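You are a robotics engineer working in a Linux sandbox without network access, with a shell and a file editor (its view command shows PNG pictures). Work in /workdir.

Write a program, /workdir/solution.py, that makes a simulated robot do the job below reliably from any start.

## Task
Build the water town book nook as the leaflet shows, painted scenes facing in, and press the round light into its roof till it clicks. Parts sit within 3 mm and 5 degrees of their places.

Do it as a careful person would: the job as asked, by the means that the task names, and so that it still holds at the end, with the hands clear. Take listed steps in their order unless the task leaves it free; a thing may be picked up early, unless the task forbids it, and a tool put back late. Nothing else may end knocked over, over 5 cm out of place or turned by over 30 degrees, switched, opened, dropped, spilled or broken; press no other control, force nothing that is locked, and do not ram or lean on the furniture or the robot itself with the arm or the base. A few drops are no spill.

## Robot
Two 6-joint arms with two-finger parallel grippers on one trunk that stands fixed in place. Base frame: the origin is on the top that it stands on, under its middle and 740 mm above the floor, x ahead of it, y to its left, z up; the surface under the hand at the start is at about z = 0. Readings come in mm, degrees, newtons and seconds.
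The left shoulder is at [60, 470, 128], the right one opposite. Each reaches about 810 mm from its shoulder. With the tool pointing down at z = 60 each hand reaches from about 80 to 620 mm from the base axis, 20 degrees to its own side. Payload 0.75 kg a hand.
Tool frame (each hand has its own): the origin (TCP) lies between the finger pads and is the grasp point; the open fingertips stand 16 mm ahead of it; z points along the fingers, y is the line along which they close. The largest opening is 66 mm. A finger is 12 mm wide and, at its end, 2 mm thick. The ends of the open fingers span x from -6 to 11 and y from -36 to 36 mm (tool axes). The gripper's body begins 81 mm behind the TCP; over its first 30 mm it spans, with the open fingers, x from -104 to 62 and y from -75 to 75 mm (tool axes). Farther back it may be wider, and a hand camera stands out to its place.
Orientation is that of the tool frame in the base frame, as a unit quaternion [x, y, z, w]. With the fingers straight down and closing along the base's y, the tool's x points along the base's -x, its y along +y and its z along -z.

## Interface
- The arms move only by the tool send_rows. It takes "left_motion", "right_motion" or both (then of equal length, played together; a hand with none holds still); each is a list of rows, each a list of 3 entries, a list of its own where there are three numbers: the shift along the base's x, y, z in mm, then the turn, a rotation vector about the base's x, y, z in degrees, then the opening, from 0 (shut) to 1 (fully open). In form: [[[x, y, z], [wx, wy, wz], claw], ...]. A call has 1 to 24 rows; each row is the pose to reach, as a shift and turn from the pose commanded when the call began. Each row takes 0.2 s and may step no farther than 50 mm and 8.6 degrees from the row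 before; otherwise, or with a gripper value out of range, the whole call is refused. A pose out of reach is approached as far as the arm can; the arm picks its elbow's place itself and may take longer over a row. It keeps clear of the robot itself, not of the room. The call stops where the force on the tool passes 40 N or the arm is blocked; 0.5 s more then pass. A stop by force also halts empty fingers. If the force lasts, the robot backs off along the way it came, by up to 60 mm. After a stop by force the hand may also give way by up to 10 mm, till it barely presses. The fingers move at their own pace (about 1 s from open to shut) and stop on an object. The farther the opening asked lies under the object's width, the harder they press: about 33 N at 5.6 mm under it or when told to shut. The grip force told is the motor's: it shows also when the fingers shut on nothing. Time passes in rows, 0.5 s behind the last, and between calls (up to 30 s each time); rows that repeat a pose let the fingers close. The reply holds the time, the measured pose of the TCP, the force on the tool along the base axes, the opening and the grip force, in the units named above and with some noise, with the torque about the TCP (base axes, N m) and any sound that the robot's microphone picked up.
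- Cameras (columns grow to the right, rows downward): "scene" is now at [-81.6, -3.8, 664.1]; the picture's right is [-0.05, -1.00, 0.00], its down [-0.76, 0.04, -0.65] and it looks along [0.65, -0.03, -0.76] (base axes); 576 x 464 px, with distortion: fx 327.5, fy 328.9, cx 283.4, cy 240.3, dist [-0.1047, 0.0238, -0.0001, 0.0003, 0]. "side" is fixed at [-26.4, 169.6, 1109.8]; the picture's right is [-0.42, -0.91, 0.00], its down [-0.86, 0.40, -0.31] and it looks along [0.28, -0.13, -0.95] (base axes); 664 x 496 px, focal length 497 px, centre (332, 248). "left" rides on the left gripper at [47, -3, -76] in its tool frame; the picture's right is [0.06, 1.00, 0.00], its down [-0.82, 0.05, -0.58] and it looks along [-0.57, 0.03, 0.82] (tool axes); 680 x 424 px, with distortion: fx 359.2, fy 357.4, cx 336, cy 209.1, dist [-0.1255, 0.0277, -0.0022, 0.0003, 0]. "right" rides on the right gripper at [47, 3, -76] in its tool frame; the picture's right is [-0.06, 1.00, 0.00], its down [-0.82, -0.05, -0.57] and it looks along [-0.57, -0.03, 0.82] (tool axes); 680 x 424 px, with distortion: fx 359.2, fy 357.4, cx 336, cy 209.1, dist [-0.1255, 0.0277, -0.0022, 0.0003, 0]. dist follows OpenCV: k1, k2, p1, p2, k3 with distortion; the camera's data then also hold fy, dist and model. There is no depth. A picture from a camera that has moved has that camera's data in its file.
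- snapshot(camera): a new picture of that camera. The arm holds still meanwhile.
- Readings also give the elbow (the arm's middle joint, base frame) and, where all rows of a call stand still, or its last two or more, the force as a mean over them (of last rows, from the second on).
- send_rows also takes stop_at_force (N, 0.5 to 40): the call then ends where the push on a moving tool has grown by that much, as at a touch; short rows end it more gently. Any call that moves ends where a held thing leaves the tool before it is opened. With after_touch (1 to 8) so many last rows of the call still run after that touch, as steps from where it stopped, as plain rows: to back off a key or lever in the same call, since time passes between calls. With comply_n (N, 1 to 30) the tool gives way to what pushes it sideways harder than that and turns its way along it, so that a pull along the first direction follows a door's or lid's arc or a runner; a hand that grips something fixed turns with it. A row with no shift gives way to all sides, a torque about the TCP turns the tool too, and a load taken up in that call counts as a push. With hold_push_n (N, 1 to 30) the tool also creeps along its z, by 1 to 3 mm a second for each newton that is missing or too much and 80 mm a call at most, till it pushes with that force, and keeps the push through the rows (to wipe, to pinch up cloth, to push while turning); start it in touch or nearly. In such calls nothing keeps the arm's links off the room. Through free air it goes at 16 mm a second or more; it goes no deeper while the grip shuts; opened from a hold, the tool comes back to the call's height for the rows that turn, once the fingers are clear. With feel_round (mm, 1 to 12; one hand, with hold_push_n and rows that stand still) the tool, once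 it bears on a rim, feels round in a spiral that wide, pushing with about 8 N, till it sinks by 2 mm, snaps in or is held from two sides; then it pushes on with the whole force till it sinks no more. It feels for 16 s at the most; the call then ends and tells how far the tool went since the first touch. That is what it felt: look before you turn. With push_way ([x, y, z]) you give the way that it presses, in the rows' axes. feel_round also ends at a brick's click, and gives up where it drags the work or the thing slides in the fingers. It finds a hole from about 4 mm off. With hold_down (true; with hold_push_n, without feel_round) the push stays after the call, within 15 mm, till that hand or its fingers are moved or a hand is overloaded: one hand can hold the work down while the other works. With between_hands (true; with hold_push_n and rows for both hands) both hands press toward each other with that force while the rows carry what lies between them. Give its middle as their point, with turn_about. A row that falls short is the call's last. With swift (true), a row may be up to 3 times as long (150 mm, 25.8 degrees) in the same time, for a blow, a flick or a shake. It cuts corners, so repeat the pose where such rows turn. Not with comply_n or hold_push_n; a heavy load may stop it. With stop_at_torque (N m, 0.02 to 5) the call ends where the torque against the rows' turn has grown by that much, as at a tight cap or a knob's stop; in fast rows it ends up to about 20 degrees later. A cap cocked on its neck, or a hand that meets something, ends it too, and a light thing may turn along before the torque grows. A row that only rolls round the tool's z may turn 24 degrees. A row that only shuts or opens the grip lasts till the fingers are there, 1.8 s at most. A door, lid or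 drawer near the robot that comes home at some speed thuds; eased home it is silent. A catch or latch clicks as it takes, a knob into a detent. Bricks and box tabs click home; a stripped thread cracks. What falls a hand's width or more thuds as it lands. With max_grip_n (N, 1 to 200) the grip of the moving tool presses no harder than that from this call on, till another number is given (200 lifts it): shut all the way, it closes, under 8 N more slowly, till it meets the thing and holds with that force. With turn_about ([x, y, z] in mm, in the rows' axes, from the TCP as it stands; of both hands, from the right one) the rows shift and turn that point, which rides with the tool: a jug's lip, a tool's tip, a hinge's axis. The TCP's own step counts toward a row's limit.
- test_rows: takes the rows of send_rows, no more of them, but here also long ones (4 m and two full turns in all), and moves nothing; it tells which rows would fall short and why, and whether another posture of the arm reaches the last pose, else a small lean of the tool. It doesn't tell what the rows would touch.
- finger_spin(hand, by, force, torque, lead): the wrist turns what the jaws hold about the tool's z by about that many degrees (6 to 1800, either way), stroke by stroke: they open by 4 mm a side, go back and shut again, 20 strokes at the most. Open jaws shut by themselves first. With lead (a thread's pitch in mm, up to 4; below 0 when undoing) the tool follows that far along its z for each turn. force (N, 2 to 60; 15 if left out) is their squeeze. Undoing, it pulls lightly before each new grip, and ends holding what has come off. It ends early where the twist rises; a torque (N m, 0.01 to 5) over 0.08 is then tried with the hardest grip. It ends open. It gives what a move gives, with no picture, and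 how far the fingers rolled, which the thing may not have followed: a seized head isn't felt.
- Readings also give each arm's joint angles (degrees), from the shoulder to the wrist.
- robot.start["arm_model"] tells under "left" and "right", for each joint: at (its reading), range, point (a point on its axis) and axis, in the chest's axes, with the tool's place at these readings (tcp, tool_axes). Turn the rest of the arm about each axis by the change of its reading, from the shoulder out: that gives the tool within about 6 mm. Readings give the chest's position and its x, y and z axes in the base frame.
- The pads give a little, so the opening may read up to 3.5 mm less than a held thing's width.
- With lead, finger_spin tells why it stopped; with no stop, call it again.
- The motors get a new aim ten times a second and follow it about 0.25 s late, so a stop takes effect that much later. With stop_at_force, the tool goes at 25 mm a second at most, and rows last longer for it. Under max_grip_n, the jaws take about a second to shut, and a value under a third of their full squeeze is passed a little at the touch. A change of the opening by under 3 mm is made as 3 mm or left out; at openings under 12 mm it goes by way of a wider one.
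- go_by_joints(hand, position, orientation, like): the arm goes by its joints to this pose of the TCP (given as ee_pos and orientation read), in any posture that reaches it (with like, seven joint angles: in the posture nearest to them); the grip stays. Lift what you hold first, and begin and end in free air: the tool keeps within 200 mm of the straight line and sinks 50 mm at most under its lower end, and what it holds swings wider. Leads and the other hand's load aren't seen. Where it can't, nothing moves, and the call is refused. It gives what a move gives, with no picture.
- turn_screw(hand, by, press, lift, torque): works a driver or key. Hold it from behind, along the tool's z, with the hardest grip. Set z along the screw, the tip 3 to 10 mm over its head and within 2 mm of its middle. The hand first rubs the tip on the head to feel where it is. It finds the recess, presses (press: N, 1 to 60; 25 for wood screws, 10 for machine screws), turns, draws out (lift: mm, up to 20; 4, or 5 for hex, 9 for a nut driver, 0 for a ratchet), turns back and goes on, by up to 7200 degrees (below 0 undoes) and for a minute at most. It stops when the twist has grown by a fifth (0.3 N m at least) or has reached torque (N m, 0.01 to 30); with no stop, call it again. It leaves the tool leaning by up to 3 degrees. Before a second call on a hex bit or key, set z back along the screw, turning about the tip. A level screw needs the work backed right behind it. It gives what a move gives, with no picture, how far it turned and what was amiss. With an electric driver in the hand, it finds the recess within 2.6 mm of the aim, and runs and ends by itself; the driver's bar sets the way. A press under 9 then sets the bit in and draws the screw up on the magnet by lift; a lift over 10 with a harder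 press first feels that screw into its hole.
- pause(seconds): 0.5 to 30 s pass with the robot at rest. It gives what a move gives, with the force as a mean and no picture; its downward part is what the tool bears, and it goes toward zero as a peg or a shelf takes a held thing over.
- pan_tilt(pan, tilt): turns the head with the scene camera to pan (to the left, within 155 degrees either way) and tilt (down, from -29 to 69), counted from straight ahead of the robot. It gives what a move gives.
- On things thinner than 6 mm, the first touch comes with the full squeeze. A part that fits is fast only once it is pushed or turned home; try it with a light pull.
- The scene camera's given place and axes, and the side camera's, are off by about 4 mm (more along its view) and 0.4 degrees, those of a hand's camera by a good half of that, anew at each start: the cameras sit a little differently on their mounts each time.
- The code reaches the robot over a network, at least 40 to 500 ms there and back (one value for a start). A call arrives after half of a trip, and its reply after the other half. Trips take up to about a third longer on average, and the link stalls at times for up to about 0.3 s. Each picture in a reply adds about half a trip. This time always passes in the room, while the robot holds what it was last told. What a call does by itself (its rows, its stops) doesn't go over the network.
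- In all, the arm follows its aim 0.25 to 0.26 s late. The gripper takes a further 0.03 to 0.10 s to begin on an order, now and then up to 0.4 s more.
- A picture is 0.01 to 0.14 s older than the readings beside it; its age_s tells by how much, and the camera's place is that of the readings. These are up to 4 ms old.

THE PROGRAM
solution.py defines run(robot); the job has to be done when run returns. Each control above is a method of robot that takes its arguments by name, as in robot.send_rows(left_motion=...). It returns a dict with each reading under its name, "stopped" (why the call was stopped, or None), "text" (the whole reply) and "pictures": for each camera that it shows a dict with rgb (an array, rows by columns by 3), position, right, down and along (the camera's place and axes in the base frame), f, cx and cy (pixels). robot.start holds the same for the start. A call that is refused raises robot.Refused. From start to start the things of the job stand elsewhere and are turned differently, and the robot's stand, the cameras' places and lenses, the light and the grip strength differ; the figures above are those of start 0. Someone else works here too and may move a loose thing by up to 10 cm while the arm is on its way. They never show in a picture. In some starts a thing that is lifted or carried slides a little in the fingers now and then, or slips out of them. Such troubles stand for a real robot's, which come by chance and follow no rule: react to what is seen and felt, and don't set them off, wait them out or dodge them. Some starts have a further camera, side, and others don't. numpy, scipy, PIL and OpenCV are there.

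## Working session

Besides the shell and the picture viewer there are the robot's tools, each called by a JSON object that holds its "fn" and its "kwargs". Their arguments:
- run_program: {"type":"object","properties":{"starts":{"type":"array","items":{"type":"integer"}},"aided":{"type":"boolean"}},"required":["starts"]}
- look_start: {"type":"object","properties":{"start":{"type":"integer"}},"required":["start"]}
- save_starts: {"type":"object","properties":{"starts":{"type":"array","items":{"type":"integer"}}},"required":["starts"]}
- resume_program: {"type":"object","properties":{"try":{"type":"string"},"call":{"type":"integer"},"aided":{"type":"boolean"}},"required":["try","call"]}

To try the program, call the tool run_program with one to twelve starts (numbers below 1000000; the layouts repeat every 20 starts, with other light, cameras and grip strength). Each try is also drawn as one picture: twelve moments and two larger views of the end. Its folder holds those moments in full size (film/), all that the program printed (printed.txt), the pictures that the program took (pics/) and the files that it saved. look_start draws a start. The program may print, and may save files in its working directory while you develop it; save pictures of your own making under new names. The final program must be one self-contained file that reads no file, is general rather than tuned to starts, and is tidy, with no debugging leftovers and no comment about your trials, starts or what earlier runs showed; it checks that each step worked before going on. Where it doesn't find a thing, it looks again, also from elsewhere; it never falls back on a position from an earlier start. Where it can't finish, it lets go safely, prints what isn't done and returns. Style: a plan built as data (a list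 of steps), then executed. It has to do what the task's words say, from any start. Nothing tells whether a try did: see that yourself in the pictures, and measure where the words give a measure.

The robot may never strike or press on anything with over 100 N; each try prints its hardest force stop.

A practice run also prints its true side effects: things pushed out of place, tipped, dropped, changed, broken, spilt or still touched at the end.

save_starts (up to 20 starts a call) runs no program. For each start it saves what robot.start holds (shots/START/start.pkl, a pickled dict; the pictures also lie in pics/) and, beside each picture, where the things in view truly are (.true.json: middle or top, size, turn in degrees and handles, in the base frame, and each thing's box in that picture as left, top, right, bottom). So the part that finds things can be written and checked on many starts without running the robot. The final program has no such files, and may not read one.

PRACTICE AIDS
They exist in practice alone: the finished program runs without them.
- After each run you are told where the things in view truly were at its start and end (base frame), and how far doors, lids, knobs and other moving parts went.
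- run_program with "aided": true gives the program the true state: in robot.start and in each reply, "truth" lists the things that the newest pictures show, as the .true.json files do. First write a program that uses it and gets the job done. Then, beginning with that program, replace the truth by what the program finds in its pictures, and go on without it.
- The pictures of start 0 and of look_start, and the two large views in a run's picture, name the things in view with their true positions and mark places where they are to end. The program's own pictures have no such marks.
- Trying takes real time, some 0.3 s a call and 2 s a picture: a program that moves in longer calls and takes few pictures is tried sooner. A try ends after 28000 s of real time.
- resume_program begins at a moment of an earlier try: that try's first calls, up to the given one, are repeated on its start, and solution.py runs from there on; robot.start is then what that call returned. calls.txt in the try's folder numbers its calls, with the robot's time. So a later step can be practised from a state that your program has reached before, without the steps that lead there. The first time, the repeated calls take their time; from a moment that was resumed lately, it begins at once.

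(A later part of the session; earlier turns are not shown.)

```bash
cd /workdir && cat src/d_kit.py src/e_vision.py
```

```text
# ------------------------------------------------------------------ the kit

# Each paint as it looks lit and shaded, in a picture balanced on the plinth's paving.
PALETTE = {
    "any": ((255, 255, 255), (9, 9, 9)),
    "paving": ((185, 186, 180), (120, 120, 115)),
    "canal": ((85, 155, 190), (55, 105, 130)),
    "dark": ((75, 58, 48), (22, 16, 12)),
    "green": ((115, 174, 90), (75, 115, 58)),
    "red": ((200, 76, 66), (100, 30, 26)),
    "orange": ((175, 125, 80), (115, 80, 50)),
    "yellow": ((255, 225, 105), (165, 143, 65)),
    "hull": ((140, 102, 78), (62, 44, 28)),
    "slate": ((90, 92, 96), (30, 30, 30)),
    "ply": ((108, 88, 74), (48, 37, 28)),
    "birch": ((205, 180, 132), (112, 94, 64)),
    "pine": ((180, 145, 108), (80, 58, 35)),
    "gold": ((205, 168, 62), (135, 108, 42)),
    "leaf": ((112, 160, 80), (40, 68, 26)),
    "bark": ((95, 75, 62), (42, 31, 22)),
    "white": ((235, 235, 232), (95, 93, 86)),
    "grey": ((135, 140, 145), (80, 84, 88)),
    "night": ((52, 65, 98), (26, 30, 48)),
    "stone": ((158, 160, 160), (80, 78, 72)),
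    "lacquer": ((145, 45, 38), (60, 20, 16)),
    "beam": ((106, 84, 76), (48, 32, 25)),
    "roof": ((95, 99, 110), (30, 31, 35)),
    "ring": ((78, 80, 86), (15, 16, 19)),
    "board": ((160, 152, 132), (95, 90, 77)),
    "table": ((185, 160, 128), (112, 94, 72)),
    "finger": ((80, 80, 80), (14, 14, 14)),
    "jade": ((55, 110, 80), (25, 60, 40)),
    "brick": ((135, 95, 68), (68, 48, 35)),
    "plaster": ((184, 180, 171), (95, 93, 88)),
    "moon": ((195, 190, 145), (120, 115, 85)),
    "hill": ((40, 55, 62), (20, 27, 28)),
    "paper": ((215, 209, 200), (135, 130, 124)),
}
PAINT = {name: index for index, name in enumerate(PALETTE)}
COLOURS = np.array(list(PALETTE.values()), np.float32) / 255

UP, FRONT, BACK = np.array([(0, 0, 1), (-1, 0, 0), (1, 0, 0)])
BOARD_TOP, PLINTH_TOP, PEG, PANEL_TOP = 9, 31, 14, 150
HOLES = {"green": (47, 26), "red": (52, -27), "orange": (-40, 4), "yellow": (-46, -31)}
BRIDGE_X, END_SLOT, SIDE_SLOT = 4, 78, 50
END_CLIPS = [shift(155, y, BOARD_TOP - PLINTH_TOP) for y in (135, 285)]
WALL_CLIPS = [shift(x, y, BOARD_TOP - PLINTH_TOP) @ turn("z", 90) for x, y in ((30, 385), (40, -385))]


def plinth_shape():
    """The plinth. Its frame is the middle of its top, with x towards the far end of the canal."""
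    marks = []
    for side in (-1, 1):
        marks += [(rectangle(8.2, 76.6, 0) + (side * END_SLOT, 0, 0), UP, "dark", "any"),
                  (rectangle(121.2, 8.2, 0) + (0, side * SIDE_SLOT, 0), UP, "dark", "paving"),
                  (rectangle(11.25, 11.25, 0) + (BRIDGE_X, side * 30, 0), UP, "dark", "paving")]
    for colour, at in HOLES.items():
        marks += [(rectangle(11.25, 11.25, 0) + (*at, 0), UP, "dark", colour),
                  (circle(11.1, 0, 24, at), UP, colour, "any")]
    return Shape([(block(180, 124, (-22, 0)), "dark")], marks, [(UP, -1, "paving")], spacing=3)


def board_shape():
    """The board that the plinth is let into, with its holders, in the plinth's frame."""
    holders = [((22, 22, 12), at) for at in
               [(15, 135), (15, 205), (-65, 135), (-65, 205), (-70, -125), (-70, -185)]]
    for side in (-1, 1):
        holders += [((24, 6, 47), (20, -155 + 50 * side)),
                    ((22, 16, 18), (155, 135 + 26 * side)), ((22, 16, 18), (155, 285 + 26 * side)),
                    ((16, 22, 18), (30 + 42 * side, 385)), ((16, 22, 18), (40 + 42 * side, -385)),
                    ((30, 138, 6), (82 * side, 0))]
    top = BOARD_TOP - PLINTH_TOP
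    solids = [(block(x, y, (top, top + z)) + (*at, 0), "pine") for (x, y, z), at in holders]
    return Shape([(block((-110, 190), 840, (-PLINTH_TOP, top)), "board")] + solids, spacing=5)


def leaflet_shape(side=((0, 0), (0, 4), (148, 265), (152, 265), (193, 0))):
    """The leaflet on its stand; its frame is the middle of its lower edge."""
    return Shape([(np.array([(x, y, z) for x, z in side for y in (-210, 210)], float), "paper")], spacing=6)


def peg(colour="ply", at=(0, 0)):
    return tapered([(8, 0), (8, PEG)], at), colour


def pagoda_shape():
    solids = [peg(), (turned([(3.2, 87), (3.2, 93), (1, 100)], 12), "gold")]
    for tier in range(4):
        z, room, eave = PEG + 17.9 * tier, 24.2 - 3.3 * tier, 34.6 - 2.86 * tier
        ridge = (room - 3.3, z + 16.7) if tier < 3 else (7, 87)
        solids += [(tapered([(room, max(z - 1.2, PEG)), (room, z + 12.5)]), "lacquer"),
                   (tapered([(eave, z + 12.5), (eave, z + 13.3), ridge]), "slate")]
    return Shape(solids)


def tree_shape(crown=True):
    foot = [peg("hull"), (turned([(8, PEG), (4.6, 19.2)], 16), "bark"),
            (turned([(4.6, 19.2), (3.85, 48.5 if crown else 30)], 16), "bark")]
    return Shape(foot + [(turned([(17, 48.5), (17.3, 80), (11.6, 90), (4.5, 96)], 24), "leaf")] * crown,
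                 spacing=2 if crown else 1)


def bridge_shape():
    angles = np.radians([0, 22.5, 45, 67.5, 90])
    arch = np.c_[18 * np.cos(angles), PEG + 20 * np.sin(angles)]
    deck = np.c_[arch[:, 0], np.interp(arch[:, 0], (13, 40), (46, 28))]
    pieces = [[arch[0], (40, PEG), (40, 28), deck[0]]]
    pieces += [[*arch[k:k + 2], *deck[k:k + 2]] for k in range(4)]
    solids = [(slab(np.array(piece) * (side, 1), 20), "stone") for piece in pieces for side in (-1, 1)]
    return Shape(solids + [peg(at=(0, -30)), peg(at=(0, 30))])


def boat_shape():
    hull = np.vstack([block(44, 8, (PEG, 23)), block(20, 18, (PEG, 23))])
    canopy = slab(mirrored([(8, 23), (8, 30.2), (5.2, 35), (2, 37)]), 18)
    return Shape([peg(), (hull, "hull"), (canopy, "slate")])


def lamp_shape():
    tiers = [(12.8, PEG, 18.3, "slate"), (5.5, 18.3, 59.3, "slate"), (14, 59.3, 75, "gold"), (14.2, 75, 78, "slate")]
    return Shape([peg()] + [(block(width, width, (low, high)), colour) for width, low, high, colour in tiers])


def ring_on_face(radius, height):
    return circle(radius, -2.5, 40)[:, [2, 0, 1]] + (0, 0, height)


def end_panel_shape(marks, coats):
    """Sky or gate. A panel stands across the x axis, with its painted face towards -x."""
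    solids = [(block(5, 73.5, (0, PEG)), "ply"), (block(5, 105, (PEG, 164)), "ply")]
    return Shape(solids, marks, coats + [(BACK, 0, "birch")], spacing=3)


def wall_shape(houses, back):
    solids = [(block(5, 118, (0, PEG)), "ply"), (block(5, 150, (PEG, 152)), "ply")]
    top = np.array([(75, 152), (75, 164), (6.6, 164), (4.4, 161), (4.4, 152)])
    solids += [(slab(top * (side, 1), 5), "ply") for side in (-1, 1)]
    coats = [(FRONT, 0, "slate"), (FRONT, 25, houses), (FRONT, 125, "night"), (BACK, 0, back)]
    return Shape(solids, (), coats, spacing=3)


def beam_shape():
    solids = [(block(8, 105, (32.3, 44)), "beam"), (slab(mirrored([(43, 26.4), (47, 32.3)]), 8), "beam")]
    lantern = [(3, 0), (7.5, 4.5), (7.5, 13.5), (3, 18)]
    return Shape(solids + [(turned(lantern, 16, (0, y)), "red") for y in (-26, 0, 26)])


def roof_shape():
    return Shape([(block(175, 119, (0, 14)), "roof"), (turned([(25, 14), (25, 28)]), "ring")],
                 [(circle(20.5, 28), UP, "any", "ring")], spacing=3)


def light_shape():
    return Shape([(turned([(18, 0), (20, 2), (20, 24.3), (18.3, 26)]), "white")],
                 [(circle(9.1, 26), UP, "grey", "white")])


@dataclass
class Grip:
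    """A way to take a part: the fingers close on a point, along the y axis turned by each of the turns."""
    point: tuple
    width: float
    turns: tuple = (90, 270)
    leans: tuple = tuple(range(0, 71, 10))
    reaches: tuple = (8,)
    penalty: float = 0.0

    def fills(self, opening):
        """Whether shut fingers that stand so far apart have the part between them."""
        return max(self.width - 5, 0.8) < opening < self.width + 3

    def poses(self):
        """The tool's poses in the part's frame, and what speaks against each."""
        return [(shift(*self.point) @ turn("z", about) @ turn("y", lean) @ DOWN @ turn("z", flip)
                 @ shift(-PAD_MIDDLE, 0, reach - FINGER_TIP), self.penalty + (self.reaches[0] - reach) / 4)
                for about in self.turns for lean in self.leans for flip in (0, 180) for reach in self.reaches
                if lean or not flip]


@dataclass(eq=False)
class Part:
    """A part of the kit: how it looks, where it belongs, and where it was last seen."""
    name: str
    shape: Shape
    keys: tuple  # its main paints
    place: np.ndarray = None  # in the plinth's frame
    turns: tuple = (0,)  # turns about its upright axis that make no difference
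    grips: tuple = ()
    rests: tuple = (np.eye(4),)  # the ways it may lie on the table
    tips: tuple = ((0, 0, 0),)  # the points that have to meet their holes
    depth: float = PEG
    aside: tuple = (0, 0)  # it comes down this far beside its place, clear of its neighbours
    sign: Shape = None  # the piece of it that has its main paints, if not all of it
    foot: Shape = None  # of a round part: the piece that shows how it is turned about its axis
    clips: tuple = ()  # the board's clips that can hold it, in the plinth's frame
    sure: float = 0.53  # the share of its edges that have to show for it to count as found
    pose: np.ndarray = None
    state: str = "loose"

    @property
    def tip(self):
        return np.mean(self.tips, axis=0)

    def goals(self, plinth):
        return [plinth.pose @ self.place @ turn("z", about) for about in self.turns]


def kit():
    """The parts, by name."""
    def at(x, y, z=-PEG, about=0):
        return shift(x, y, z) @ turn("z", about)

    half, quarters, round_about = (0, 180), (0, 90, 180, 270), tuple(range(0, 360, 15))
    upright, steep = np.eye(4), tuple(range(0, 91, 10))
    end_grips = [Grip((0, y, 156), 5, reaches=(10,), penalty=abs(y) / 15) for y in (0, -15, 15)]
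    wall_grips = [Grip((0, y, 152), 5, reaches=(12,), penalty=abs(y) / 15) for y in (0, -18, 18)]
    end_tips, wall_tips = [((0, -y, 0), (0, y, 0)) for y in (36, 59)]
    sky = end_panel_shape([(ring_on_face(18.8, 118.5), FRONT, "moon", "night")],
                          [(FRONT, 0, "hill"), (FRONT, 50, "night")])
    gate = end_panel_shape([(ring_on_face(51.4, 88), FRONT, "slate", "plaster"),
                            (ring_on_face(45.3, 88), FRONT, "any", "slate")],
                           [(FRONT, 0, "slate"), (FRONT, 22, "plaster")])
    parts = [
        Part("plinth", plinth_shape(), ("canal",), np.eye(4), state="placed",
             sign=Shape([(block(176, (-15, 19), (-4, 0)), "canal")])),
        Part("leaflet", leaflet_shape(), ("paper",), sign=leaflet_shape([(0, 0), (8, 0), (60, 108), (68, 108)]),
             sure=0.72),
        Part("tree", tree_shape(), ("leaf", "bark"), at(*HOLES["green"]), quarters,
             [Grip((0, 0, 66), 35, round_about, tuple(range(0, 131, 10)), (7, 3))],
             [turn("y", 90), upright], foot=tree_shape(crown=False)),
        Part("pagoda", pagoda_shape(), ("lacquer", "slate"), at(*HOLES["red"]), quarters,
             [Grip((0, 0, 80.5), 26, quarters, steep, (10,))], [upright, turn("y", 94.6)]),
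        Part("bridge", bridge_shape(), ("stone",), at(BRIDGE_X, 0), half,
             [Grip((0, y, 41), 20, leans=steep, reaches=(6,), penalty=abs(y) / 8) for y in (0, -6, 6)],
             [upright, turn("y", 90)], ((0, -30, 0), (0, 30, 0))),
        Part("boat", boat_shape(), ("hull", "slate"), at(*HOLES["orange"]), half,
             [Grip((0, 0, 24), 18, half, reaches=(6,)), Grip((0, 0, 19), 44, leans=tuple(range(0, 91, 5)), reaches=(4, 2))],
             [upright, turn("x", 90)]),
        Part("lamp", lamp_shape(), ("gold", "slate"), at(*HOLES["yellow"]), quarters,
             [Grip((0, 0, 68), 14, quarters, steep, (8, 4))], [upright, turn("y", 90)]),
        Part("sky", sky, ("night", "hill", "moon"), at(END_SLOT, 0), grips=end_grips, tips=end_tips, aside=(8, 0),
             clips=END_CLIPS),
        Part("green wall", wall_shape("plaster", "jade"), ("plaster", "night", "gold", "jade"), at(0, SIDE_SLOT, about=90),
             grips=wall_grips, tips=wall_tips, aside=(-8, 8), clips=WALL_CLIPS),
        Part("red wall", wall_shape("brick", "lacquer"), ("brick", "night", "gold", "lacquer"), at(0, -SIDE_SLOT, about=-90),
             grips=wall_grips, tips=wall_tips, aside=(-8, -8), clips=WALL_CLIPS),
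        Part("gate", gate, ("plaster", "slate"), at(-END_SLOT, 0), grips=end_grips,
             tips=end_tips, aside=(-10, 0), clips=END_CLIPS,
             sign=Shape([(block(5, 105, (PEG, 45)), "plaster"), (block(5, 105, (132, 164)), "plaster")])),
        Part("beam", beam_shape(), ("beam", "red"), at(0, 0, PANEL_TOP - 44), half,
             [Grip((0, 0, 37), 8, leans=steep)], [upright, turn("y", 96)],
             ((0, -50, 32), (0, 50, 32)), depth=12),
        Part("roof", roof_shape(), ("roof",), at(0, 0, PANEL_TOP - 8), half,
             [Grip((0, 0, 23), 50, round_about, reaches=(6, 3))],
             tips=[(x, y, 0) for x in (-80, 80) for y in (-52, 52)], depth=8),
        Part("light", light_shape(), ("white", "grey"), at(0, 0, PANEL_TOP + 6), round_about,
             [Grip((0, 0, 22), 40, round_about, reaches=(5, 2))], [upright, turn("x", 180), turn("x", 90)]),
    ]
    return {part.name: part for part in parts}


# ------------------------------------------------------------------ pictures

def look_up(image, pixels):
    """Values of an image at an array of (column, row) places."""
    places = np.ascontiguousarray(pixels, np.float32).reshape(len(pixels), -1, 2)
    values = cv2.remap(image, places, None, cv2.INTER_LINEAR, borderMode=cv2.BORDER_CONSTANT)
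    return values.reshape(pixels.shape[:-1] + image.shape[2:])


def likeness(seen, paints):
    """From 0 to 1: may these colours be those paints, somewhere between shaded and lit?"""
    lit, shaded = COLOURS[paints, 0], COLOURS[paints, 1]
    share = np.clip((seen.sum(-1) - shaded.sum(-1)) / (lit - shaded).sum(-1), 0, 1)
    paint = shaded + share[..., None] * (lit - shaded)
    light = (seen * paint).sum(-1) / (paint * paint).sum(-1) + 1e-3
    tint = np.linalg.norm(seen - light[..., None] * paint, axis=-1) / (np.linalg.norm(seen, axis=-1) + 0.15)
    return np.where(paints == PAINT["any"], 1, 1 / (1 + (tint / 0.09) ** 2 + (np.log(light) / 0.4) ** 2) ** 2)


class Picture:
    """A picture with its lens distortion taken out, and the camera's pose as read."""

    def __init__(self, data, gain=(1, 1, 1)):
        height, width = data["rgb"].shape[:2]
        self.focal = float(data["f"])
        self.centre = np.array([data["cx"] + 36, data["cy"] + 20])
        self.size = np.array([width + 72, height + 40])
        lens = np.array([[self.focal, 0, data["cx"]], [0, data.get("fy", self.focal), data["cy"]], [0, 0, 1]])
        plain = np.array([[self.focal, 0, self.centre[0]], [0, self.focal, self.centre[1]], [0, 0, 1]])
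        maps = cv2.initUndistortRectifyMap(lens, np.array(data.get("dist", np.zeros(5)), float), None,
                                           plain, tuple(self.size.tolist()), cv2.CV_32FC1)
        self.rgb = cv2.remap(np.ascontiguousarray(data["rgb"], np.uint8), *maps, cv2.INTER_CUBIC,
                             borderMode=cv2.BORDER_REPLICATE)
        self.valid = ((maps[0] > 3) & (maps[0] < width - 4) & (maps[1] > 3) & (maps[1] < height - 4))
        self.valid[[0, -1]] = self.valid[:, [0, -1]] = False
        axes = np.array([data["right"], data["down"], data["along"]], float).T
        self.read = frame(Rotation.from_matrix(axes).as_matrix(), data["position"])
        self.balance(gain)

    def balance(self, gain):
        self.colours = cv2.GaussianBlur(self.rgb * (np.array(gain, np.float32) / 255), (0, 0), 0.8)

    def pixels(self, points):
        """Where points, given in the camera's frame, appear."""
        return self.focal * points[..., :2] / np.maximum(points[..., 2:], 1) + self.centre

    def shows(self, pixels):
        column, row = np.moveaxis(np.clip(np.rint(pixels), 0, self.size - 1).astype(int), -1, 0)
        return self.valid[row, column]


class Edges:
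    """The edge points of a shape that a camera sees, with their normals in the picture."""

    def __init__(self, picture, shape, pose, screens=(), most=500):
        """pose leads from the shape to the camera; screens are (shape, pose, swell) in the way."""
        eye = inv(pose)[:3, 3]
        facing = np.einsum("nj,nkj->nk", unit(eye - shape.points), shape.faces)
        front, back = facing.max(1), facing.min(1)
        index = np.flatnonzero(np.where(shape.marked, front > 0.2, (front > 0) & ((back <= 0) | shape.sharp)))
        points = apply(pose, shape.points[index])
        index = index[(points[:, 2] > 20) & picture.shows(picture.pixels(points))]
        thinning = max(1, round(len(index) / most / 1.5))
        index = index[::thinning]
        index = index[~shape.hides(eye, shape.points[index], -0.2)]
        for screen, screen_pose, swell in screens:
            into = inv(screen_pose)
            index = index[~screen.hides(into[:3, 3], apply(into @ pose, shape.points[index]), swell)]
        main, marked = facing[index].argmax(1), shape.marked[index]
        fold = (back[index] > 0) & ~marked
        self.points = apply(pose, shape.points[index])
        broad = shape.widths[index] * facing[index] * picture.focal / self.points[:, 2:] > 4
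        colours = np.where(broad, shape.colours[index], PAINT["any"])
        self.inside = np.choose(main, colours.T)
        self.outside = np.where(marked | fold, np.choose(1 - main, colours.T), PAINT["any"])
        self.crease = fold & (shape.colours[index, 0] == shape.colours[index, 1])
        self.pixels = picture.pixels(self.points)
        run = picture.pixels(self.points + 0.1 * shape.along[index] @ pose[:3, :3].T) - self.pixels
        normals = unit(run[:, ::-1] * (1, -1))
        within = np.where(fold[:, None], shape.points[index] - shape.faces[index, 1 - main], shape.within[index])
        inward = picture.pixels(apply(pose, within)) - self.pixels
        self.normals = normals * np.where((inward * normals).sum(1) > 0, -1, 1)[:, None]
        self.weight = (np.minimum(10 * np.linalg.norm(run, axis=1) * shape.length[index] * thinning, 12)
                       * np.where(self.crease, 0.35, 1))
        x, y, z = self.points.T
        self.lever = picture.focal / z[:, None] * np.c_[
            self.normals, -(self.normals[:, 0] * x + self.normals[:, 1] * y) / z]

    def __len__(self):
        return len(self.points)

    def evidence(self, picture, reach):
        """Along each normal: the offsets of the steps in colour, and how well each suits this edge."""
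        steps = np.arange(-reach - 3, reach + 4)
        places = self.pixels[:, None] + steps[:, None] * self.normals[:, None]
        side = 1.2 * self.normals[:, None, ::-1] * (1, -1)
        before, after = look_up(picture.colours, places - side), look_up(picture.colours, places + side)
        seen = (before + after + look_up(picture.colours, places)) / 3
        slope = np.linalg.norm(seen[:, 2:] - seen[:, :-2], axis=-1)
        low, here, high = slope[:, 1:-3], slope[:, 2:-2], slope[:, 3:-1]
        askew = np.linalg.norm(after - before, axis=-1)[:, 3:-3]
        inner, outer = (seen[:, :-6] + seen[:, 1:-5]) / 2, (seen[:, 6:] + seen[:, 5:-1]) / 2
        floor = 0.02 + 0.025 * np.linalg.norm(inner + outer, axis=-1)
        strength = here**2 / (here**2 + floor**2 + 3 * askew**2) * ((here >= low) & (here > high))
        strength *= 0.03 + 0.97 * likeness(inner, self.inside[:, None])
        strength *= 0.03 + 0.97 * likeness(outer, self.outside[:, None])
        strength *= picture.shows(places[:, 3:-3])
        offsets = steps[3:-3] + np.clip(0.5 * (high - low) / np.maximum(2 * here - low - high, 1e-6), -0.5, 0.5)
        best = np.argsort(-strength, axis=1)[:, :5]
        return np.take_along_axis(offsets, best, 1), np.take_along_axis(strength, best, 1)


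# ------------------------------------------------------------------ fitting shapes to pictures

class Unknown:
    """A pose to be found, with a first guess and how far that may be off (own axes; mm, degrees)."""

    def __init__(self, pose, mm=None, degrees=None, spread=None):
        self.pose, self.guess = pose.copy(), pose.copy()
        if spread is None:
            spread = np.diag(np.r_[np.broadcast_to(mm, 3), np.broadcast_to(degrees, 3) * DEG] ** 2)
        self.doubt = self.spread = spread


def links_of(links):
    """The pose at the end of a row of poses, and the pose of each unknown among them."""
    pose, places = np.eye(4), []
    for link in links:
        pose = pose @ (link.pose if isinstance(link, Unknown) else link)
        if isinstance(link, Unknown):
            places.append((link, pose))
    return pose, places


def slopes_of(links, points, ways, unknowns):
    """How far points that ride on a row of poses go along given ways, as the unknowns change."""
    slopes = np.zeros((len(points), len(unknowns), 6))
    for unknown, pose in links_of(links)[1]:
        if unknown in unknowns:
            slopes[:, unknowns.index(unknown)] += np.c_[
                ways @ pose[:3, :3], np.cross(points - pose[:3, 3], ways) @ pose[:3, :3]]
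    return slopes.reshape(len(points), 6 * len(unknowns))


def firmness_of(unknowns):
    return block_diag(*(np.linalg.inv(unknown.doubt) for unknown in unknowns))


@dataclass
class Sight:
    """One shape in one picture. Camera, shape and screens each lie at the end of a row of poses."""
    picture: Picture
    camera: list
    shape: Shape
    links: list
    screens: list = field(default_factory=list)
    match: float = 0.0
    length: float = 0.0

    def edges(self, most=500):
        back = inv(links_of(self.camera)[0])
        screens = [(shape, back @ links_of(links)[0], swell) for shape, links, swell in self.screens]
        return Edges(self.picture, self.shape, back @ links_of(self.links)[0], screens, most)

    def slopes(self, edges, unknowns):
        """How each edge point moves along its normal as the unknowns change."""
        camera = links_of(self.camera)[0]
        points, ways = apply(camera, edges.points), edges.lever @ camera[:3, :3].T
        return slopes_of(self.links, points, ways, unknowns) - slopes_of(self.camera, points, ways, unknowns)

    def firmness(self, unknowns):
        """What this sight can be expected to tell of the unknowns."""
        edges = self.edges(120)
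        slopes = self.slopes(edges, unknowns)
        return slopes.T @ (slopes * (edges.weight * ~edges.crease)[:, None]) / 16


def fit(sights, unknowns, reaches=(10, 4, 3)):
    """Moves the unknowns till the shapes' edges lie on those of the pictures. Returns how much speaks for the result."""
    size, firmness = 6 * len(unknowns), firmness_of(unknowns)
    for reach in reaches:
        found = [(sight, sight.edges()) for sight in sights]
        for sight in sights:
            sight.match = sight.length = 0.0
        found = [(sight, edges) for sight, edges in found if len(edges)]
        if not found:
            return 0.0
        slopes = np.vstack([sight.slopes(edges, unknowns) for sight, edges in found])
        weight = np.concatenate([edges.weight for _, edges in found]) / 8
        offsets, strength = map(np.vstack, zip(*(edges.evidence(sight.picture, reach) for sight, edges in found)))
        drift = np.concatenate([as_six(inv(unknown.guess) @ unknown.pose) for unknown in unknowns])

        def settle(change, widths):
            for width in widths:
                miss = offsets - (slopes @ change)[:, None]
                chance = strength * np.exp(-0.5 * (miss / width) ** 2)
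                total = chance.sum(1)
                trust = weight * total / (total + 0.12) / (0.25 + 0.5 * width**2)
                pull = (chance * miss).sum(1) / (total + 1e-9)
                normal = slopes.T @ (trust[:, None] * slopes) + firmness
                change = change + np.linalg.solve(normal, slopes.T @ (trust * pull) - firmness @ (drift + change))
            close = (strength * np.exp(-0.5 * (offsets - (slopes @ change)[:, None]) ** 2)).max(1)
            worth = 3 * weight @ close - 0.5 * (drift + change) @ firmness @ (drift + change)
            return worth, change, normal, close

        trials = [settle(np.zeros(size), np.geomspace(reach / 2.5, 0.9, 8))]
        if reach > 5:
            scatter = np.linalg.inv(firmness + slopes.T @ slopes / len(slopes) * 8 / reach**2)
            starts = RNG.multivariate_normal(np.zeros(size), scatter, 300, method="eigh")
            some = slice(None, None, max(1, len(slopes) // 250))
            miss = offsets[some] - (starts @ slopes[some].T)[..., None]
            promise = (strength[some] / (1 + (miss / 2) ** 2)).max(-1) @ weight[some]
            trials += [settle(starts[k], np.geomspace(2.2, 0.9, 7)) for k in np.argsort(-promise)[:6]]
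        _, change, normal, close = max(trials, key=lambda trial: trial[0])
        spread = np.linalg.inv(normal)
        for k, unknown in enumerate(unknowns):
            unknown.pose = unknown.pose @ nudge(change[6 * k:6 * k + 6])
            unknown.spread = spread[6 * k:6 * k + 6, 6 * k:6 * k + 6]
        for (sight, edges), part in zip(found, np.split(close, np.cumsum([len(e) for _, e in found])[:-1])):
            counted = edges.weight * ~edges.crease
            sight.length = counted.sum()
            sight.match = counted @ np.minimum(part / 0.5, 1) / max(sight.length, 1e-9)
    return weight @ (close - 0.25)


def match_of(sights):
    """The share of the edges that were found, in all these sights."""
    return sum(sight.match * sight.length for sight in sights) / (sum(sight.length for sight in sights) + 30)


def slide(sight, span, stride=2):
    """Searches the picture around a sight for its outline: (agreement, shift in pixels)."""
    edges = sight.edges(90)
    if len(edges) < 8:
        return 0.0, np.zeros(2)
    steps = np.arange(-span, span + 1, stride)
    shifts = np.stack(np.meshgrid(steps, steps), -1).reshape(-1, 2)
    keep = ~edges.crease
    places = edges.pixels[keep, None] + shifts
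    across = (1 + 0.8 * stride) * edges.normals[keep, None]
    inner, outer = look_up(sight.picture.colours, places - across), look_up(sight.picture.colours, places + across)
    step = ((inner - outer) ** 2).sum(-1)
    agree = (0.25 + 0.75 * step / (step + 0.01)) * likeness(inner, edges.inside[keep, None])
    agree *= likeness(outer, edges.outside[keep, None])
    score = edges.weight[keep] @ agree / edges.weight[keep].sum()
    return score.max(), shifts[score.argmax()].astype(float)
```

```bash
cd /workdir && cat src/f_body.py src/g_room.py src/h_arm.py
```

```text
# ------------------------------------------------------------------ the robot's body

FULL_OPENING, FINGER_TIP, PAD_MIDDLE = 66, 16, 2.7
FINGER = np.array([(16, -2.4, 7.8, 0, 2), (-60, -23.2, 25.5, 4, 26)])  # z, then from and to in x and y
PALM = Shape([(block((-26, 30), 150, (-113, -81)), "finger"), (block(60, 62, (-215, -113)), "finger"),
              (block((-104, -26), 48, (-138, -92)), "finger"), (block((30, 62), 22, (-100, -64)), "finger")], spacing=50)
FOREARM_SHAPE = Shape([(block(56, 84, (-30, FOREARM + 20)), "finger")], spacing=50)
UPPER_ARM_SHAPE = Shape([(block((-30, 30), 90, (0, 300)), "finger"), (block((-30, 85), 90, (270, 330)), "finger")],
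                        spacing=50)
FOOT = Shape([(turned([(105, -128), (105, -105), (70, -55), (70, 25)], 12), "finger")], spacing=50)
MAST = Shape([(turned([(62, 0), (62, 60), (45, 90)], 12, (-10, 0)), "finger"),
              (block((-130, 25), 70, (0, 600)), "finger")], spacing=50)
PALM_BALLS = np.array([(x, y, -97, 22) for x in (-10, 14) for y in (-58, -29, 0, 29, 58)]
                      + [(-82, 0, -112, 34), (-48, 0, -125, 28), (47, 0, -82, 20)]
                      + [(0, 0, z, 42) for z in (-135, -168, -200)], float)
FOREARM_BALLS = np.array([(0, 0, z, 45) for z in range(0, 280, 45)], float)


@functools.cache
def finger_shape(opening):
    """Both fingers, at an opening in whole millimetres."""
    base = (-81, -23.2, 20, 4, 26)
    shape = Shape([(np.vstack([block((back, front), side * (opening / 2 + np.array([inner, outer])), (z, z))
                               for z, back, front, inner, outer in [*FINGER, base]]), "finger")
                   for side in (-1, 1)], spacing=3)
    shape.sharp[:] = False
    return shape


@functools.cache
def finger_balls(opening):
    """Balls (centre, radius) that fill the fingers, in the tool's frame."""
    balls = []
    for z in (15, 12, 8, 3, -3, -10, -18, -28, -40, -54, -70):
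        back, front, inner, outer = (np.interp(z, FINGER[::-1, 0], FINGER[::-1, k]) for k in range(1, 5))
        radius = (outer - inner) / 2
        balls += [(x, side * (opening / 2 + inner + radius), z, radius * 1.1)
                  for x in np.linspace(back + 0.7 * radius, front - 0.7 * radius, 3) for side in (-1, 1)]
    return np.array(balls)


@functools.cache
def cover(shape):
    """Points all over a shape."""
    axes = [np.linspace(-half, half, 1 + 2 * int(np.ceil(half / 14))) for half in shape.half]
    grid = np.stack(np.meshgrid(*axes), -1).reshape(-1, 3) + shape.middle
    points = np.vstack([shape.points, grid[shape.depths(grid).min(1) < 0.1]])
    points = points[np.argsort(-np.linalg.norm(points - shape.middle, axis=1))]
    return points[np.unique(np.round(points / 9), axis=0, return_index=True)[1]]


def load_balls(shape, hold):
    """Balls that cover a held shape; hold is its pose in the tool's frame."""
    return np.c_[apply(hold, cover(shape)), np.ones(len(cover(shape)))]


# ------------------------------------------------------------------ the room and ways through it

TABLE = ((40, 770), (-640, 640))
LEVERS = np.array([620, 560, 480, 230, 280, 140])  # how far a joint's turn moves the hand, at most
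SAFE_HEIGHT = 125
WALL = Shape([(block((TABLE[0][1] + 20, 1200), 2400, (0, 1200)), "any")], spacing=500)
UNSEEN_TALL = Shape([(block((170, 900), 1300, (0, 178)), "any"), (block((540, 900), 1300, (0, 270)), "any")],
                    spacing=500)
UNSEEN_LOW = Shape([(block((130, 900), 1300, (0, 100)), "any")], spacing=500)


class Room:
    """All that is known to stand on the table."""

    def __init__(self):
        self.parts = kit()
        self.plinth = self.parts["plinth"]
        self.board = board_shape()
        self.arms = {}

    def things(self, without=()):
        """(shape, pose) of the board and of each part that is not in a hand."""
        things = [(part.shape, part.pose) for part in self.parts.values()
                  if part.pose is not None and part.state != "held" and part not in without]
        return things + [(self.board, self.plinth.pose)] * (self.plinth.pose is not None)

    def obstacles(self, arm, without=()):
        missing = [part.shape.half[2] for part in self.parts.values() if part.pose is None and part not in without]
        unseen = [UNSEEN_TALL if max(missing) > 60 else UNSEEN_LOW] if missing else []
        fixed = [(shape, np.eye(4)) for shape in [WALL, MAST] + unseen]
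        feet = [(FOOT, shift(*shoulder)) for shoulder in SHOULDERS.values()]
        return self.things(without) + fixed + feet + arm.other.body()

    def floor(self, points):
        """The height of the board or the table under some points."""
        if self.plinth.pose is None:
            return np.full(np.shape(points)[:-1], BOARD_TOP)
        local = apply(inv(self.plinth.pose), points) - self.board.middle
        return np.where((np.abs(local[..., :2]) < self.board.half[:2]).all(-1), BOARD_TOP, 0)

    def put_down(self, shape, pose):
        """The pose moved up or down till the shape touches what is under it."""
        corners = apply(pose, shape.corners)
        return shift(z=(self.floor(corners) - corners[:, 2]).max()) @ pose


def clearance(obstacles, centres, radii, care=30):
    """For each set of balls, the least distance to the table and the obstacles, up to care."""
    points, radii = centres.reshape(-1, 3), np.tile(radii, len(centres))
    room = np.minimum(points[:, 2] - radii, care)
    if len(points):
        low, high = (points - radii[:, None]).min(0) - care, (points + radii[:, None]).max(0) + care
        for shape, pose in obstacles:
            middle, half = apply(pose, shape.middle), np.abs(pose[:3, :3]) @ shape.half
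            if (middle + half > low).all() and (middle - half < high).all():
                room = np.minimum(room, shape.distances(apply(inv(pose), points), radii + room) - radii)
    return room.reshape(centres.shape[:2]).min(1, initial=care)


def carry(poses, balls):
    """The centres of balls that ride on each of some poses."""
    return balls[:, :3] @ poses[:, :3, :3].swapaxes(1, 2) + poses[:, None, :3, 3]


def straight(start, end, step):
    """Joint angles from one posture to another, so that the hand moves by about a step at most."""
    count = int(np.linalg.norm((end - start) * LEVERS) / step) + 1
    return np.linspace(start, end, count + 1)


def route(arm, goal, margin):
    """Postures that lead the arm to the goal, clear of everything and high where it can; or None."""
    obstacles, ends = arm.room.obstacles(arm), np.array([arm.joints, goal])
    at_ends = np.minimum(arm.clearance(ends, obstacles, care=margin), margin) - 1.5

    def needed(joints):
        away = np.linalg.norm((joints[:, None] - ends) * LEVERS, axis=-1)
        return np.minimum((at_ends + 0.12 * np.maximum(away - 15, 0)).min(1), margin - 0.1)

    def lifted(tool):
        inward = unit((arm.shoulder - tool[:3, 3]) * (1, 1, 0))
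        return [shift(*(up * UP + back * way)) @ tool for up in (0, 35, 80, 140, 210)
                for back, way in ((0, inward), (60, -tool[:3, 2]), (70, inward), (160, inward)) if up or back]

    nodes = np.vstack([ends, arm.solve(np.array([pose for tool in arm.tool(ends) for pose in lifted(tool)]))])
    for count in (25, 120, 300):
        share = RNG.uniform(size=(count, 1))
        spare = share * ends[0] + (1 - share) * ends[1] + RNG.normal(size=(count, 6)) * count**0.5 * 2 * DEG
        spare[:, 1] -= RNG.uniform(0, 40, count) * DEG
        nodes = np.vstack([nodes, spare])
        usable = joint_room(nodes) > 0
        usable[usable] = arm.clearance(nodes[usable], obstacles, care=margin) > needed(nodes[usable])
        usable[:2] = True
        nodes = nodes[usable]
        lowest = arm.lowest(nodes)
        places = arm.tool(nodes)[:, :2, 3]
        sweep = np.linalg.norm(places[:, None] - places, axis=-1) + 80 * np.abs(nodes[:, None] - nodes)[..., 3:].sum(-1)
        cost = (70 + np.linalg.norm((nodes[:, None] - nodes) * LEVERS, axis=-1)
                + sweep * np.maximum(SAFE_HEIGHT - np.minimum(lowest[:, None], lowest), 0) / 20)
        free = set()
        for _ in range(2 * count):
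            lengths, before = dijkstra(cost, indices=1, return_predecessors=True)
            if np.isinf(lengths[0]):
                break
            way = [0]
            while way[-1] != 1:
                way.append(before[way[-1]])
            for a, b in zip(way, way[1:]):
                steps = straight(nodes[a], nodes[b], 0.7 * margin)
                if (a, b) not in free and (arm.clearance(steps, obstacles, care=margin) < needed(steps)).any():
                    cost[a, b] = cost[b, a] = np.inf
                    break
                free.add((a, b))
            else:
                return nodes[way]
    return None


# ------------------------------------------------------------------ the arms

SHOULDERS = {"left": np.array([60.0, 470, 128]), "right": np.array([60.0, -470, 128])}
MOUNTS = {"left": nudge([46.6, -3, -76, *np.radians([-28.11, -26.45, 83.65])]),
          "right": nudge([46.6, 3, -76, *np.radians([-26.85, -28.52, 90.22])])}
FRICTION = np.array([0.27, 0.42, 0.40, 0.13, 0.10, 0.31]) * DEG  # how far each joint trails its aim
DROOP = np.array([0, 0.135, 0.13, 0.6, 0.3, 0]) * DEG  # for each N m of the arm's own weight
STIFFNESS = np.array([43, 265, 227, 78, 37, 10])  # N m for a radian


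def weight_on_joints(joints):
    """About the torque (N m) with which the arm's own weight turns each joint."""
    upper, fore, link, tool = chain(np.zeros(3), joints)
    elbow, wrist = fore[..., :3, 3], link[..., :3, 3]
    hand = 0.009 * 100 * tool[..., :3, 2]
    lower = hand + 0.013 * (wrist - elbow)
    whole = lower + 0.021 * elbow
    return np.stack([(np.cross(moment, -UP) * axis).sum(-1) for moment, axis in (
        (0 * hand, UP), (whole, upper[..., :3, 1]), (lower, fore[..., :3, 1]),
        (hand, fore[..., :3, 2]), (hand, link[..., :3, 1]), (0 * hand, UP))], -1)


class Calibration:
    """How an arm truly stands for given readings, learnt from what its camera sees.

    The values are the joints' offsets, the shoulder's shift, the camera's slip on its mount,
    and how far the joints give under weight.
    """
    DOUBT = np.r_[np.array([1, 0.6, 0.6, 2.2, 2.2, 2.2]) * DEG, 8, 6, 1.2, 2, 2, 2.5,
                  np.array([0.3, 0.3, 0.3, 0.05, 0.08, 0.4]) * DEG]
    NOISE = np.diag(np.r_[np.full(3, 0.5), np.full(3, 0.12 * DEG)] ** 2)

    def __init__(self, hand):
        self.hand = hand
        self.values, self.spread = np.zeros(len(self.DOUBT)), np.diag(self.DOUBT**2)
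        self.seen, self.mount_seen = [], None

    def offsets(self, read, values=None):
        values = self.values if values is None else values
        return values[:6] + weight_on_joints(read) * values[[15, 15, 16, 17, 17, 17]]

    def shoulder(self, values=None):
        return SHOULDERS[self.hand] + (self.values if values is None else values)[6:9]

    def mount(self, values=None):
        return MOUNTS[self.hand] @ nudge((self.values if values is None else values)[9:15])

    def camera(self, read, values=None):
        return chain(self.shoulder(values), read + self.offsets(read, values))[3] @ self.mount(values)

    def misses(self, read, cameras):
        """How the cameras lie off those that the values give, and how that changes with each value."""
        def miss(values):
            off = np.linalg.inv(cameras) @ self.camera(read, values)
            return np.c_[off[:, :3, 3], Rotation.from_matrix(off[:, :3, :3]).as_rotvec()]

        here, steps = miss(self.values), 0.01 * self.DOUBT
        return here, np.stack([miss(self.values + step) - here for step in np.diag(steps)], -1) / steps

    def doubt(self, reads):
        """How far the camera may be off, for each of some readings."""
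        slopes = self.misses(reads, self.camera(reads))[1]
        return slopes @ self.spread @ slopes.swapaxes(1, 2) + self.NOISE

    def learn(self, read=None, camera=None):
        """Takes in a camera pose that was found at these readings."""
        if camera is not None:
            self.seen.append((read, camera.pose, np.linalg.inv(camera.spread + self.NOISE)))
        for _ in range(3):
            normal, pull = np.diag(self.DOUBT**-2), -self.values / self.DOUBT**2
            if self.mount_seen is not None:
                slip, firmness = self.mount_seen
                normal[9:15, 9:15] += firmness
                pull[9:15] += firmness @ (slip - self.values[9:15])
            if self.seen:
                reads, cameras, firmness = map(np.array, zip(*self.seen))
                misses, slopes = self.misses(reads, cameras)
                firmness /= 1 + np.einsum("ni,nij,nj->n", misses, firmness, misses)[:, None, None] / 25
                normal += np.einsum("nia,nij,njb->ab", slopes, firmness, slopes)
                pull -= np.einsum("nia,nij,nj->a", slopes, firmness, misses)
            self.spread = np.linalg.inv(normal)
            self.values = self.values + self.spread @ pull


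class Arm:
    """One arm. Joint angles and poses are the true ones, unless they are called read or aimed."""

    def __init__(self, robot, hand, room):
        self.robot, self.hand, self.room = robot, hand, room
        self.calibration = Calibration(hand)
        self.trim = np.zeros(6)  # what the last moves showed the aim to lack
        self.way = np.zeros(6)  # the way that each joint last went
        self.adrift = True  # whether the aim is only guessed
        self.claw, self.load, self.hold = 1.0, None, None
        self.take_in(robot.start)
        self.aim = chain(SHOULDERS[hand], self.read)[3]
        room.arms[hand] = self

    # What the arm is like

    @property
    def other(self):
        return self.room.arms[OTHER[self.hand]]

    @property
    def shoulder(self):
        return self.calibration.shoulder()

    @property
    def joints(self):
        return self.read + self.calibration.offsets(self.read)

    @property
    def pose(self):
        return self.tool(self.joints)

    def tool(self, joints):
        return chain(self.shoulder, joints)[3]

    def solve(self, tools):
        return solve_joints(self.shoulder, tools)

    def levers(self, point):
        """How a point on the tool shifts and turns as each joint turns."""
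        upper, fore, link, tool = chain(self.shoulder, self.joints)[:, :3]
        axes = np.array([UP, upper[:, 1], fore[:, 1], fore[:, 2], link[:, 1], tool[:, 2]])
        pivots = np.array([upper, upper, fore, link, link, link])[..., 3]
        return np.c_[np.cross(axes, point - pivots), axes].T

    def body(self, joints=None):
        """(shape, pose) of the arm's links and of what it holds."""
        upper, fore, _, tool = chain(self.shoulder, self.joints if joints is None else joints)
        body = [(UPPER_ARM_SHAPE, upper), (FOREARM_SHAPE, fore), (PALM, tool),
                (finger_shape(round(self.opening)), tool)]
        return body + ([(self.load.shape, tool @ self.hold)] if self.load else [])

    def balls(self):
        load = [load_balls(self.load.shape, self.hold)] if self.load else []
        return np.vstack([PALM_BALLS, finger_balls(round(self.opening))] + load)

    def lowest(self, joints):
        balls = self.balls()
        return (carry(self.tool(joints), balls)[..., 2] - balls[:, 3]).min(1)

    def clearance(self, joints, obstacles, care, balls=None):
        """The room left in each posture, for the forearm and the whole hand or some of its balls."""
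        _, fore, _, tool = chain(self.shoulder, joints)
        balls = self.balls() if balls is None else balls
        centres = np.concatenate([carry(tool, balls), carry(fore, FOREARM_BALLS)], axis=1)
        room = clearance(obstacles, centres, np.r_[balls[:, 3], FOREARM_BALLS[:, 3]], care)
        outer = carry(np.linalg.inv(fore) @ tool, PALM_BALLS[:-3])
        outer[..., 2] = np.maximum(outer[..., 2] - FOREARM + 20, 0)
        folded = (np.linalg.norm(outer, axis=-1) - PALM_BALLS[:-3, 3]).min(1) < 36
        return np.where(folded, -1, room)

    # Readings

    def take_in(self, reply):
        reading = frame(Rotation.from_quat(reply[f"{self.hand}_orientation"]).as_matrix(),
                        reply[f"{self.hand}_ee_pos"])
        self.read = solve_joints(SHOULDERS[self.hand], reading)
        self.angles = reply[f"{self.hand}_joint angles"]
        self.opening = reply[f"{self.hand}_gripper_width"]
        self.force = np.array(reply[f"{self.hand}_wrist_force"])

    # Moving

    def aimed(self, joints, way):
        """The joint angles to aim at, so that soft joints going that way come to rest at these."""
        read = joints - self.calibration.offsets(joints)
        return read - DROOP * weight_on_joints(read) + FRICTION * way + self.trim

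    def send(self, aims, **options):
        """Plays a row of aimed joint angles. Returns the last reply."""
        if np.isnan(aims).any():
            raise Trouble(f"the {self.hand} arm does not reach that far")
        poses = list(chain(SHOULDERS[self.hand], np.array(aims))[3])
        rows, last = [], self.aim
        for pose in poses:
            mm, degrees = gap(last, pose)
            count = int(max(mm / 46, degrees / 8)) + 1
            rows += [blend(last, pose, (k + 1) / count) for k in range(count)]
            last = pose
        for first in range(0, len(rows), 24):
            some = rows[first:first + 24]
            motion = [[(pose[:3, 3] - self.aim[:3, 3]).tolist(),
                       Rotation.from_matrix(pose[:3, :3] @ self.aim[:3, :3].T).as_rotvec(degrees=True).tolist(),
                       self.claw] for pose in some]
            reply = self.robot.send_rows(**{f"{self.hand}_motion": motion}, **options)
            for arm in self.room.arms.values():
                arm.take_in(reply)
            self.aim = some[-1]
            if reply["stopped"]:
                self.aim, self.adrift = chain(SHOULDERS[self.hand], self.aimed(self.joints, 0))[3], True
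                raise Stopped(f"the {self.hand} arm stopped: {reply['stopped']}")
        return reply

    def restart(self):
        """Gives the arm a whole new aim where it stands, so that the aim is known again."""
        self.aim = chain(SHOULDERS[self.hand], self.aimed(self.joints, 0))[3]
        reply = self.robot.go_by_joints(hand=self.hand, position=self.aim[:3, 3].tolist(), like=self.angles,
                                        orientation=Rotation.from_matrix(self.aim[:3, :3]).as_quat().tolist())
        self.take_in(reply)
        self.adrift = False

    def follow(self, path, rest=2):
        """Moves through a row of postures, the first of which is where the arm stands."""
        aims = []
        for before, joints in zip(path, path[1:]):
            self.way = np.clip(self.way + (joints - before) / (0.05 * DEG), -1, 1)
            aims.append(self.aimed(joints, self.way))
        return self.send(aims + aims[-1:] * rest)

    def margin(self):
        """The room to keep on the way: more while the arm is not yet calibrated."""
        return 20 + 22 / (1 + len(self.calibration.seen) ** 2)

    def travel(self, goal):
        """Goes to a posture by a free route."""
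        corners = route(self, goal, self.margin())
        if corners is None:
            raise Trouble(f"the {self.hand} arm finds no free way")
        self.take_route(corners)

    def take_route(self, corners):
        path, self.trim = [corners[0]], np.zeros(6)
        for start, end in zip(corners, corners[1:]):
            (mm, degrees), swing = gap(*self.tool(np.array([start, end]))), np.abs(end - start).max() / DEG
            count = int(max(mm / 36, degrees / 6.5, swing / 6.5, np.linalg.norm((end - start) * LEVERS) / 60)) + 2
            share = np.linspace(0, 1, count + 1)[1:, None]
            path += list(start + (share - 0.1 * np.sin(2 * np.pi * share)) * (end - start))
        self.follow(np.array(path), rest=3)

    def line(self, start, end, step=8):
        """Joint angles along the straight line between two poses of the tool."""
        mm, degrees = gap(start, end)
        shares = np.linspace(0, 1, int(max(mm / step, 4 * degrees / step)) + 2)
        return self.solve(np.array([frame(blend(start, end, share)[:3, :3],
                                          start[:3, 3] + share * (end - start)[:3, 3]) for share in shares]))

    def glide(self, goal, step=12, rest=2):
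        """Moves the tool straight to a pose, by a step a row."""
        path = self.line(self.pose, goal, step)
        if joint_room(path).min() < -4 or np.abs(np.diff(path, axis=0)).max() > 40 * DEG:
            raise Trouble(f"the {self.hand} arm cannot go straight there")
        return self.follow(path, rest)

    def wait(self, seconds=0.5):
        reply = self.robot.pause(seconds=seconds)
        for arm in self.room.arms.values():
            arm.take_in(reply)

    def stay(self, rows=3):
        return self.send([solve_joints(SHOULDERS[self.hand], self.aim)] * rows)

    def open_to(self, width):
        self.claw = float(np.clip(width / FULL_OPENING, 0, 1))
        return self.stay()

    def miss(self, goal, point):
        """The shift of a point on the tool, and the turn, that would bring the tool to a pose."""
        move = goal @ inv(self.pose)
        return np.r_[apply(move, point) - point, as_six(move)[3:]]

    def steer(self, goal, point, weights):
        """One small move towards a pose. Joints that would have to turn back are spared where others will do."""
        levers, miss = weights[:, None] * self.levers(point), weights * self.miss(goal, point)

        def outcome(used):
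            change = np.linalg.lstsq(levers * used, miss, rcond=1e-4)[0] * used
            risk = np.linalg.norm(levers, axis=0) * FRICTION * used * np.where(change * self.way < 0, 0.3, 0.06)
            return ((levers @ change - miss) ** 2).sum() + (risk**2).sum(), change

        _, change = min(map(outcome, itertools.product((0, 1), repeat=6)), key=lambda one: one[0])
        start = solve_joints(SHOULDERS[self.hand], self.aim)
        way = np.where(change == 0, self.way, np.sign(change))
        end, self.way = start + change + 0.8 * FRICTION * (way - self.way), way
        rows = int(np.linalg.norm(levers @ change) / 3) + 1
        reply = self.send(list(np.linspace(start, end, rows + 1)[1:]) + [end] * 2)
        self.trim = np.clip(self.trim + end - self.aimed(self.joints, way), -1.5 * DEG, 1.5 * DEG)
        return reply

    def settle(self, goal, point, weights, within, tries=4):
        """Steers till the tool stands at a pose. The point (in the tool's frame) is the one that matters."""
        for _ in range(tries):
            if np.linalg.norm(weights * self.miss(goal, apply(self.pose, point))) < within:
                break
            self.steer(goal, apply(self.pose, point), weights)

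    def bear(self, point, newtons, rows=5):
        """Presses straight down through a point, with no push to the side."""
        start = solve_joints(SHOULDERS[self.hand], self.aim)
        torques = -newtons * self.levers(point)[2] / 1000
        self.way = np.where(np.abs(torques) > 0.5, np.sign(torques), 0)
        end = self.aimed(self.joints, self.way) + torques / STIFFNESS
        return self.send(list(np.linspace(start, end, rows + 1)[1:]) + [end] * 2)
```

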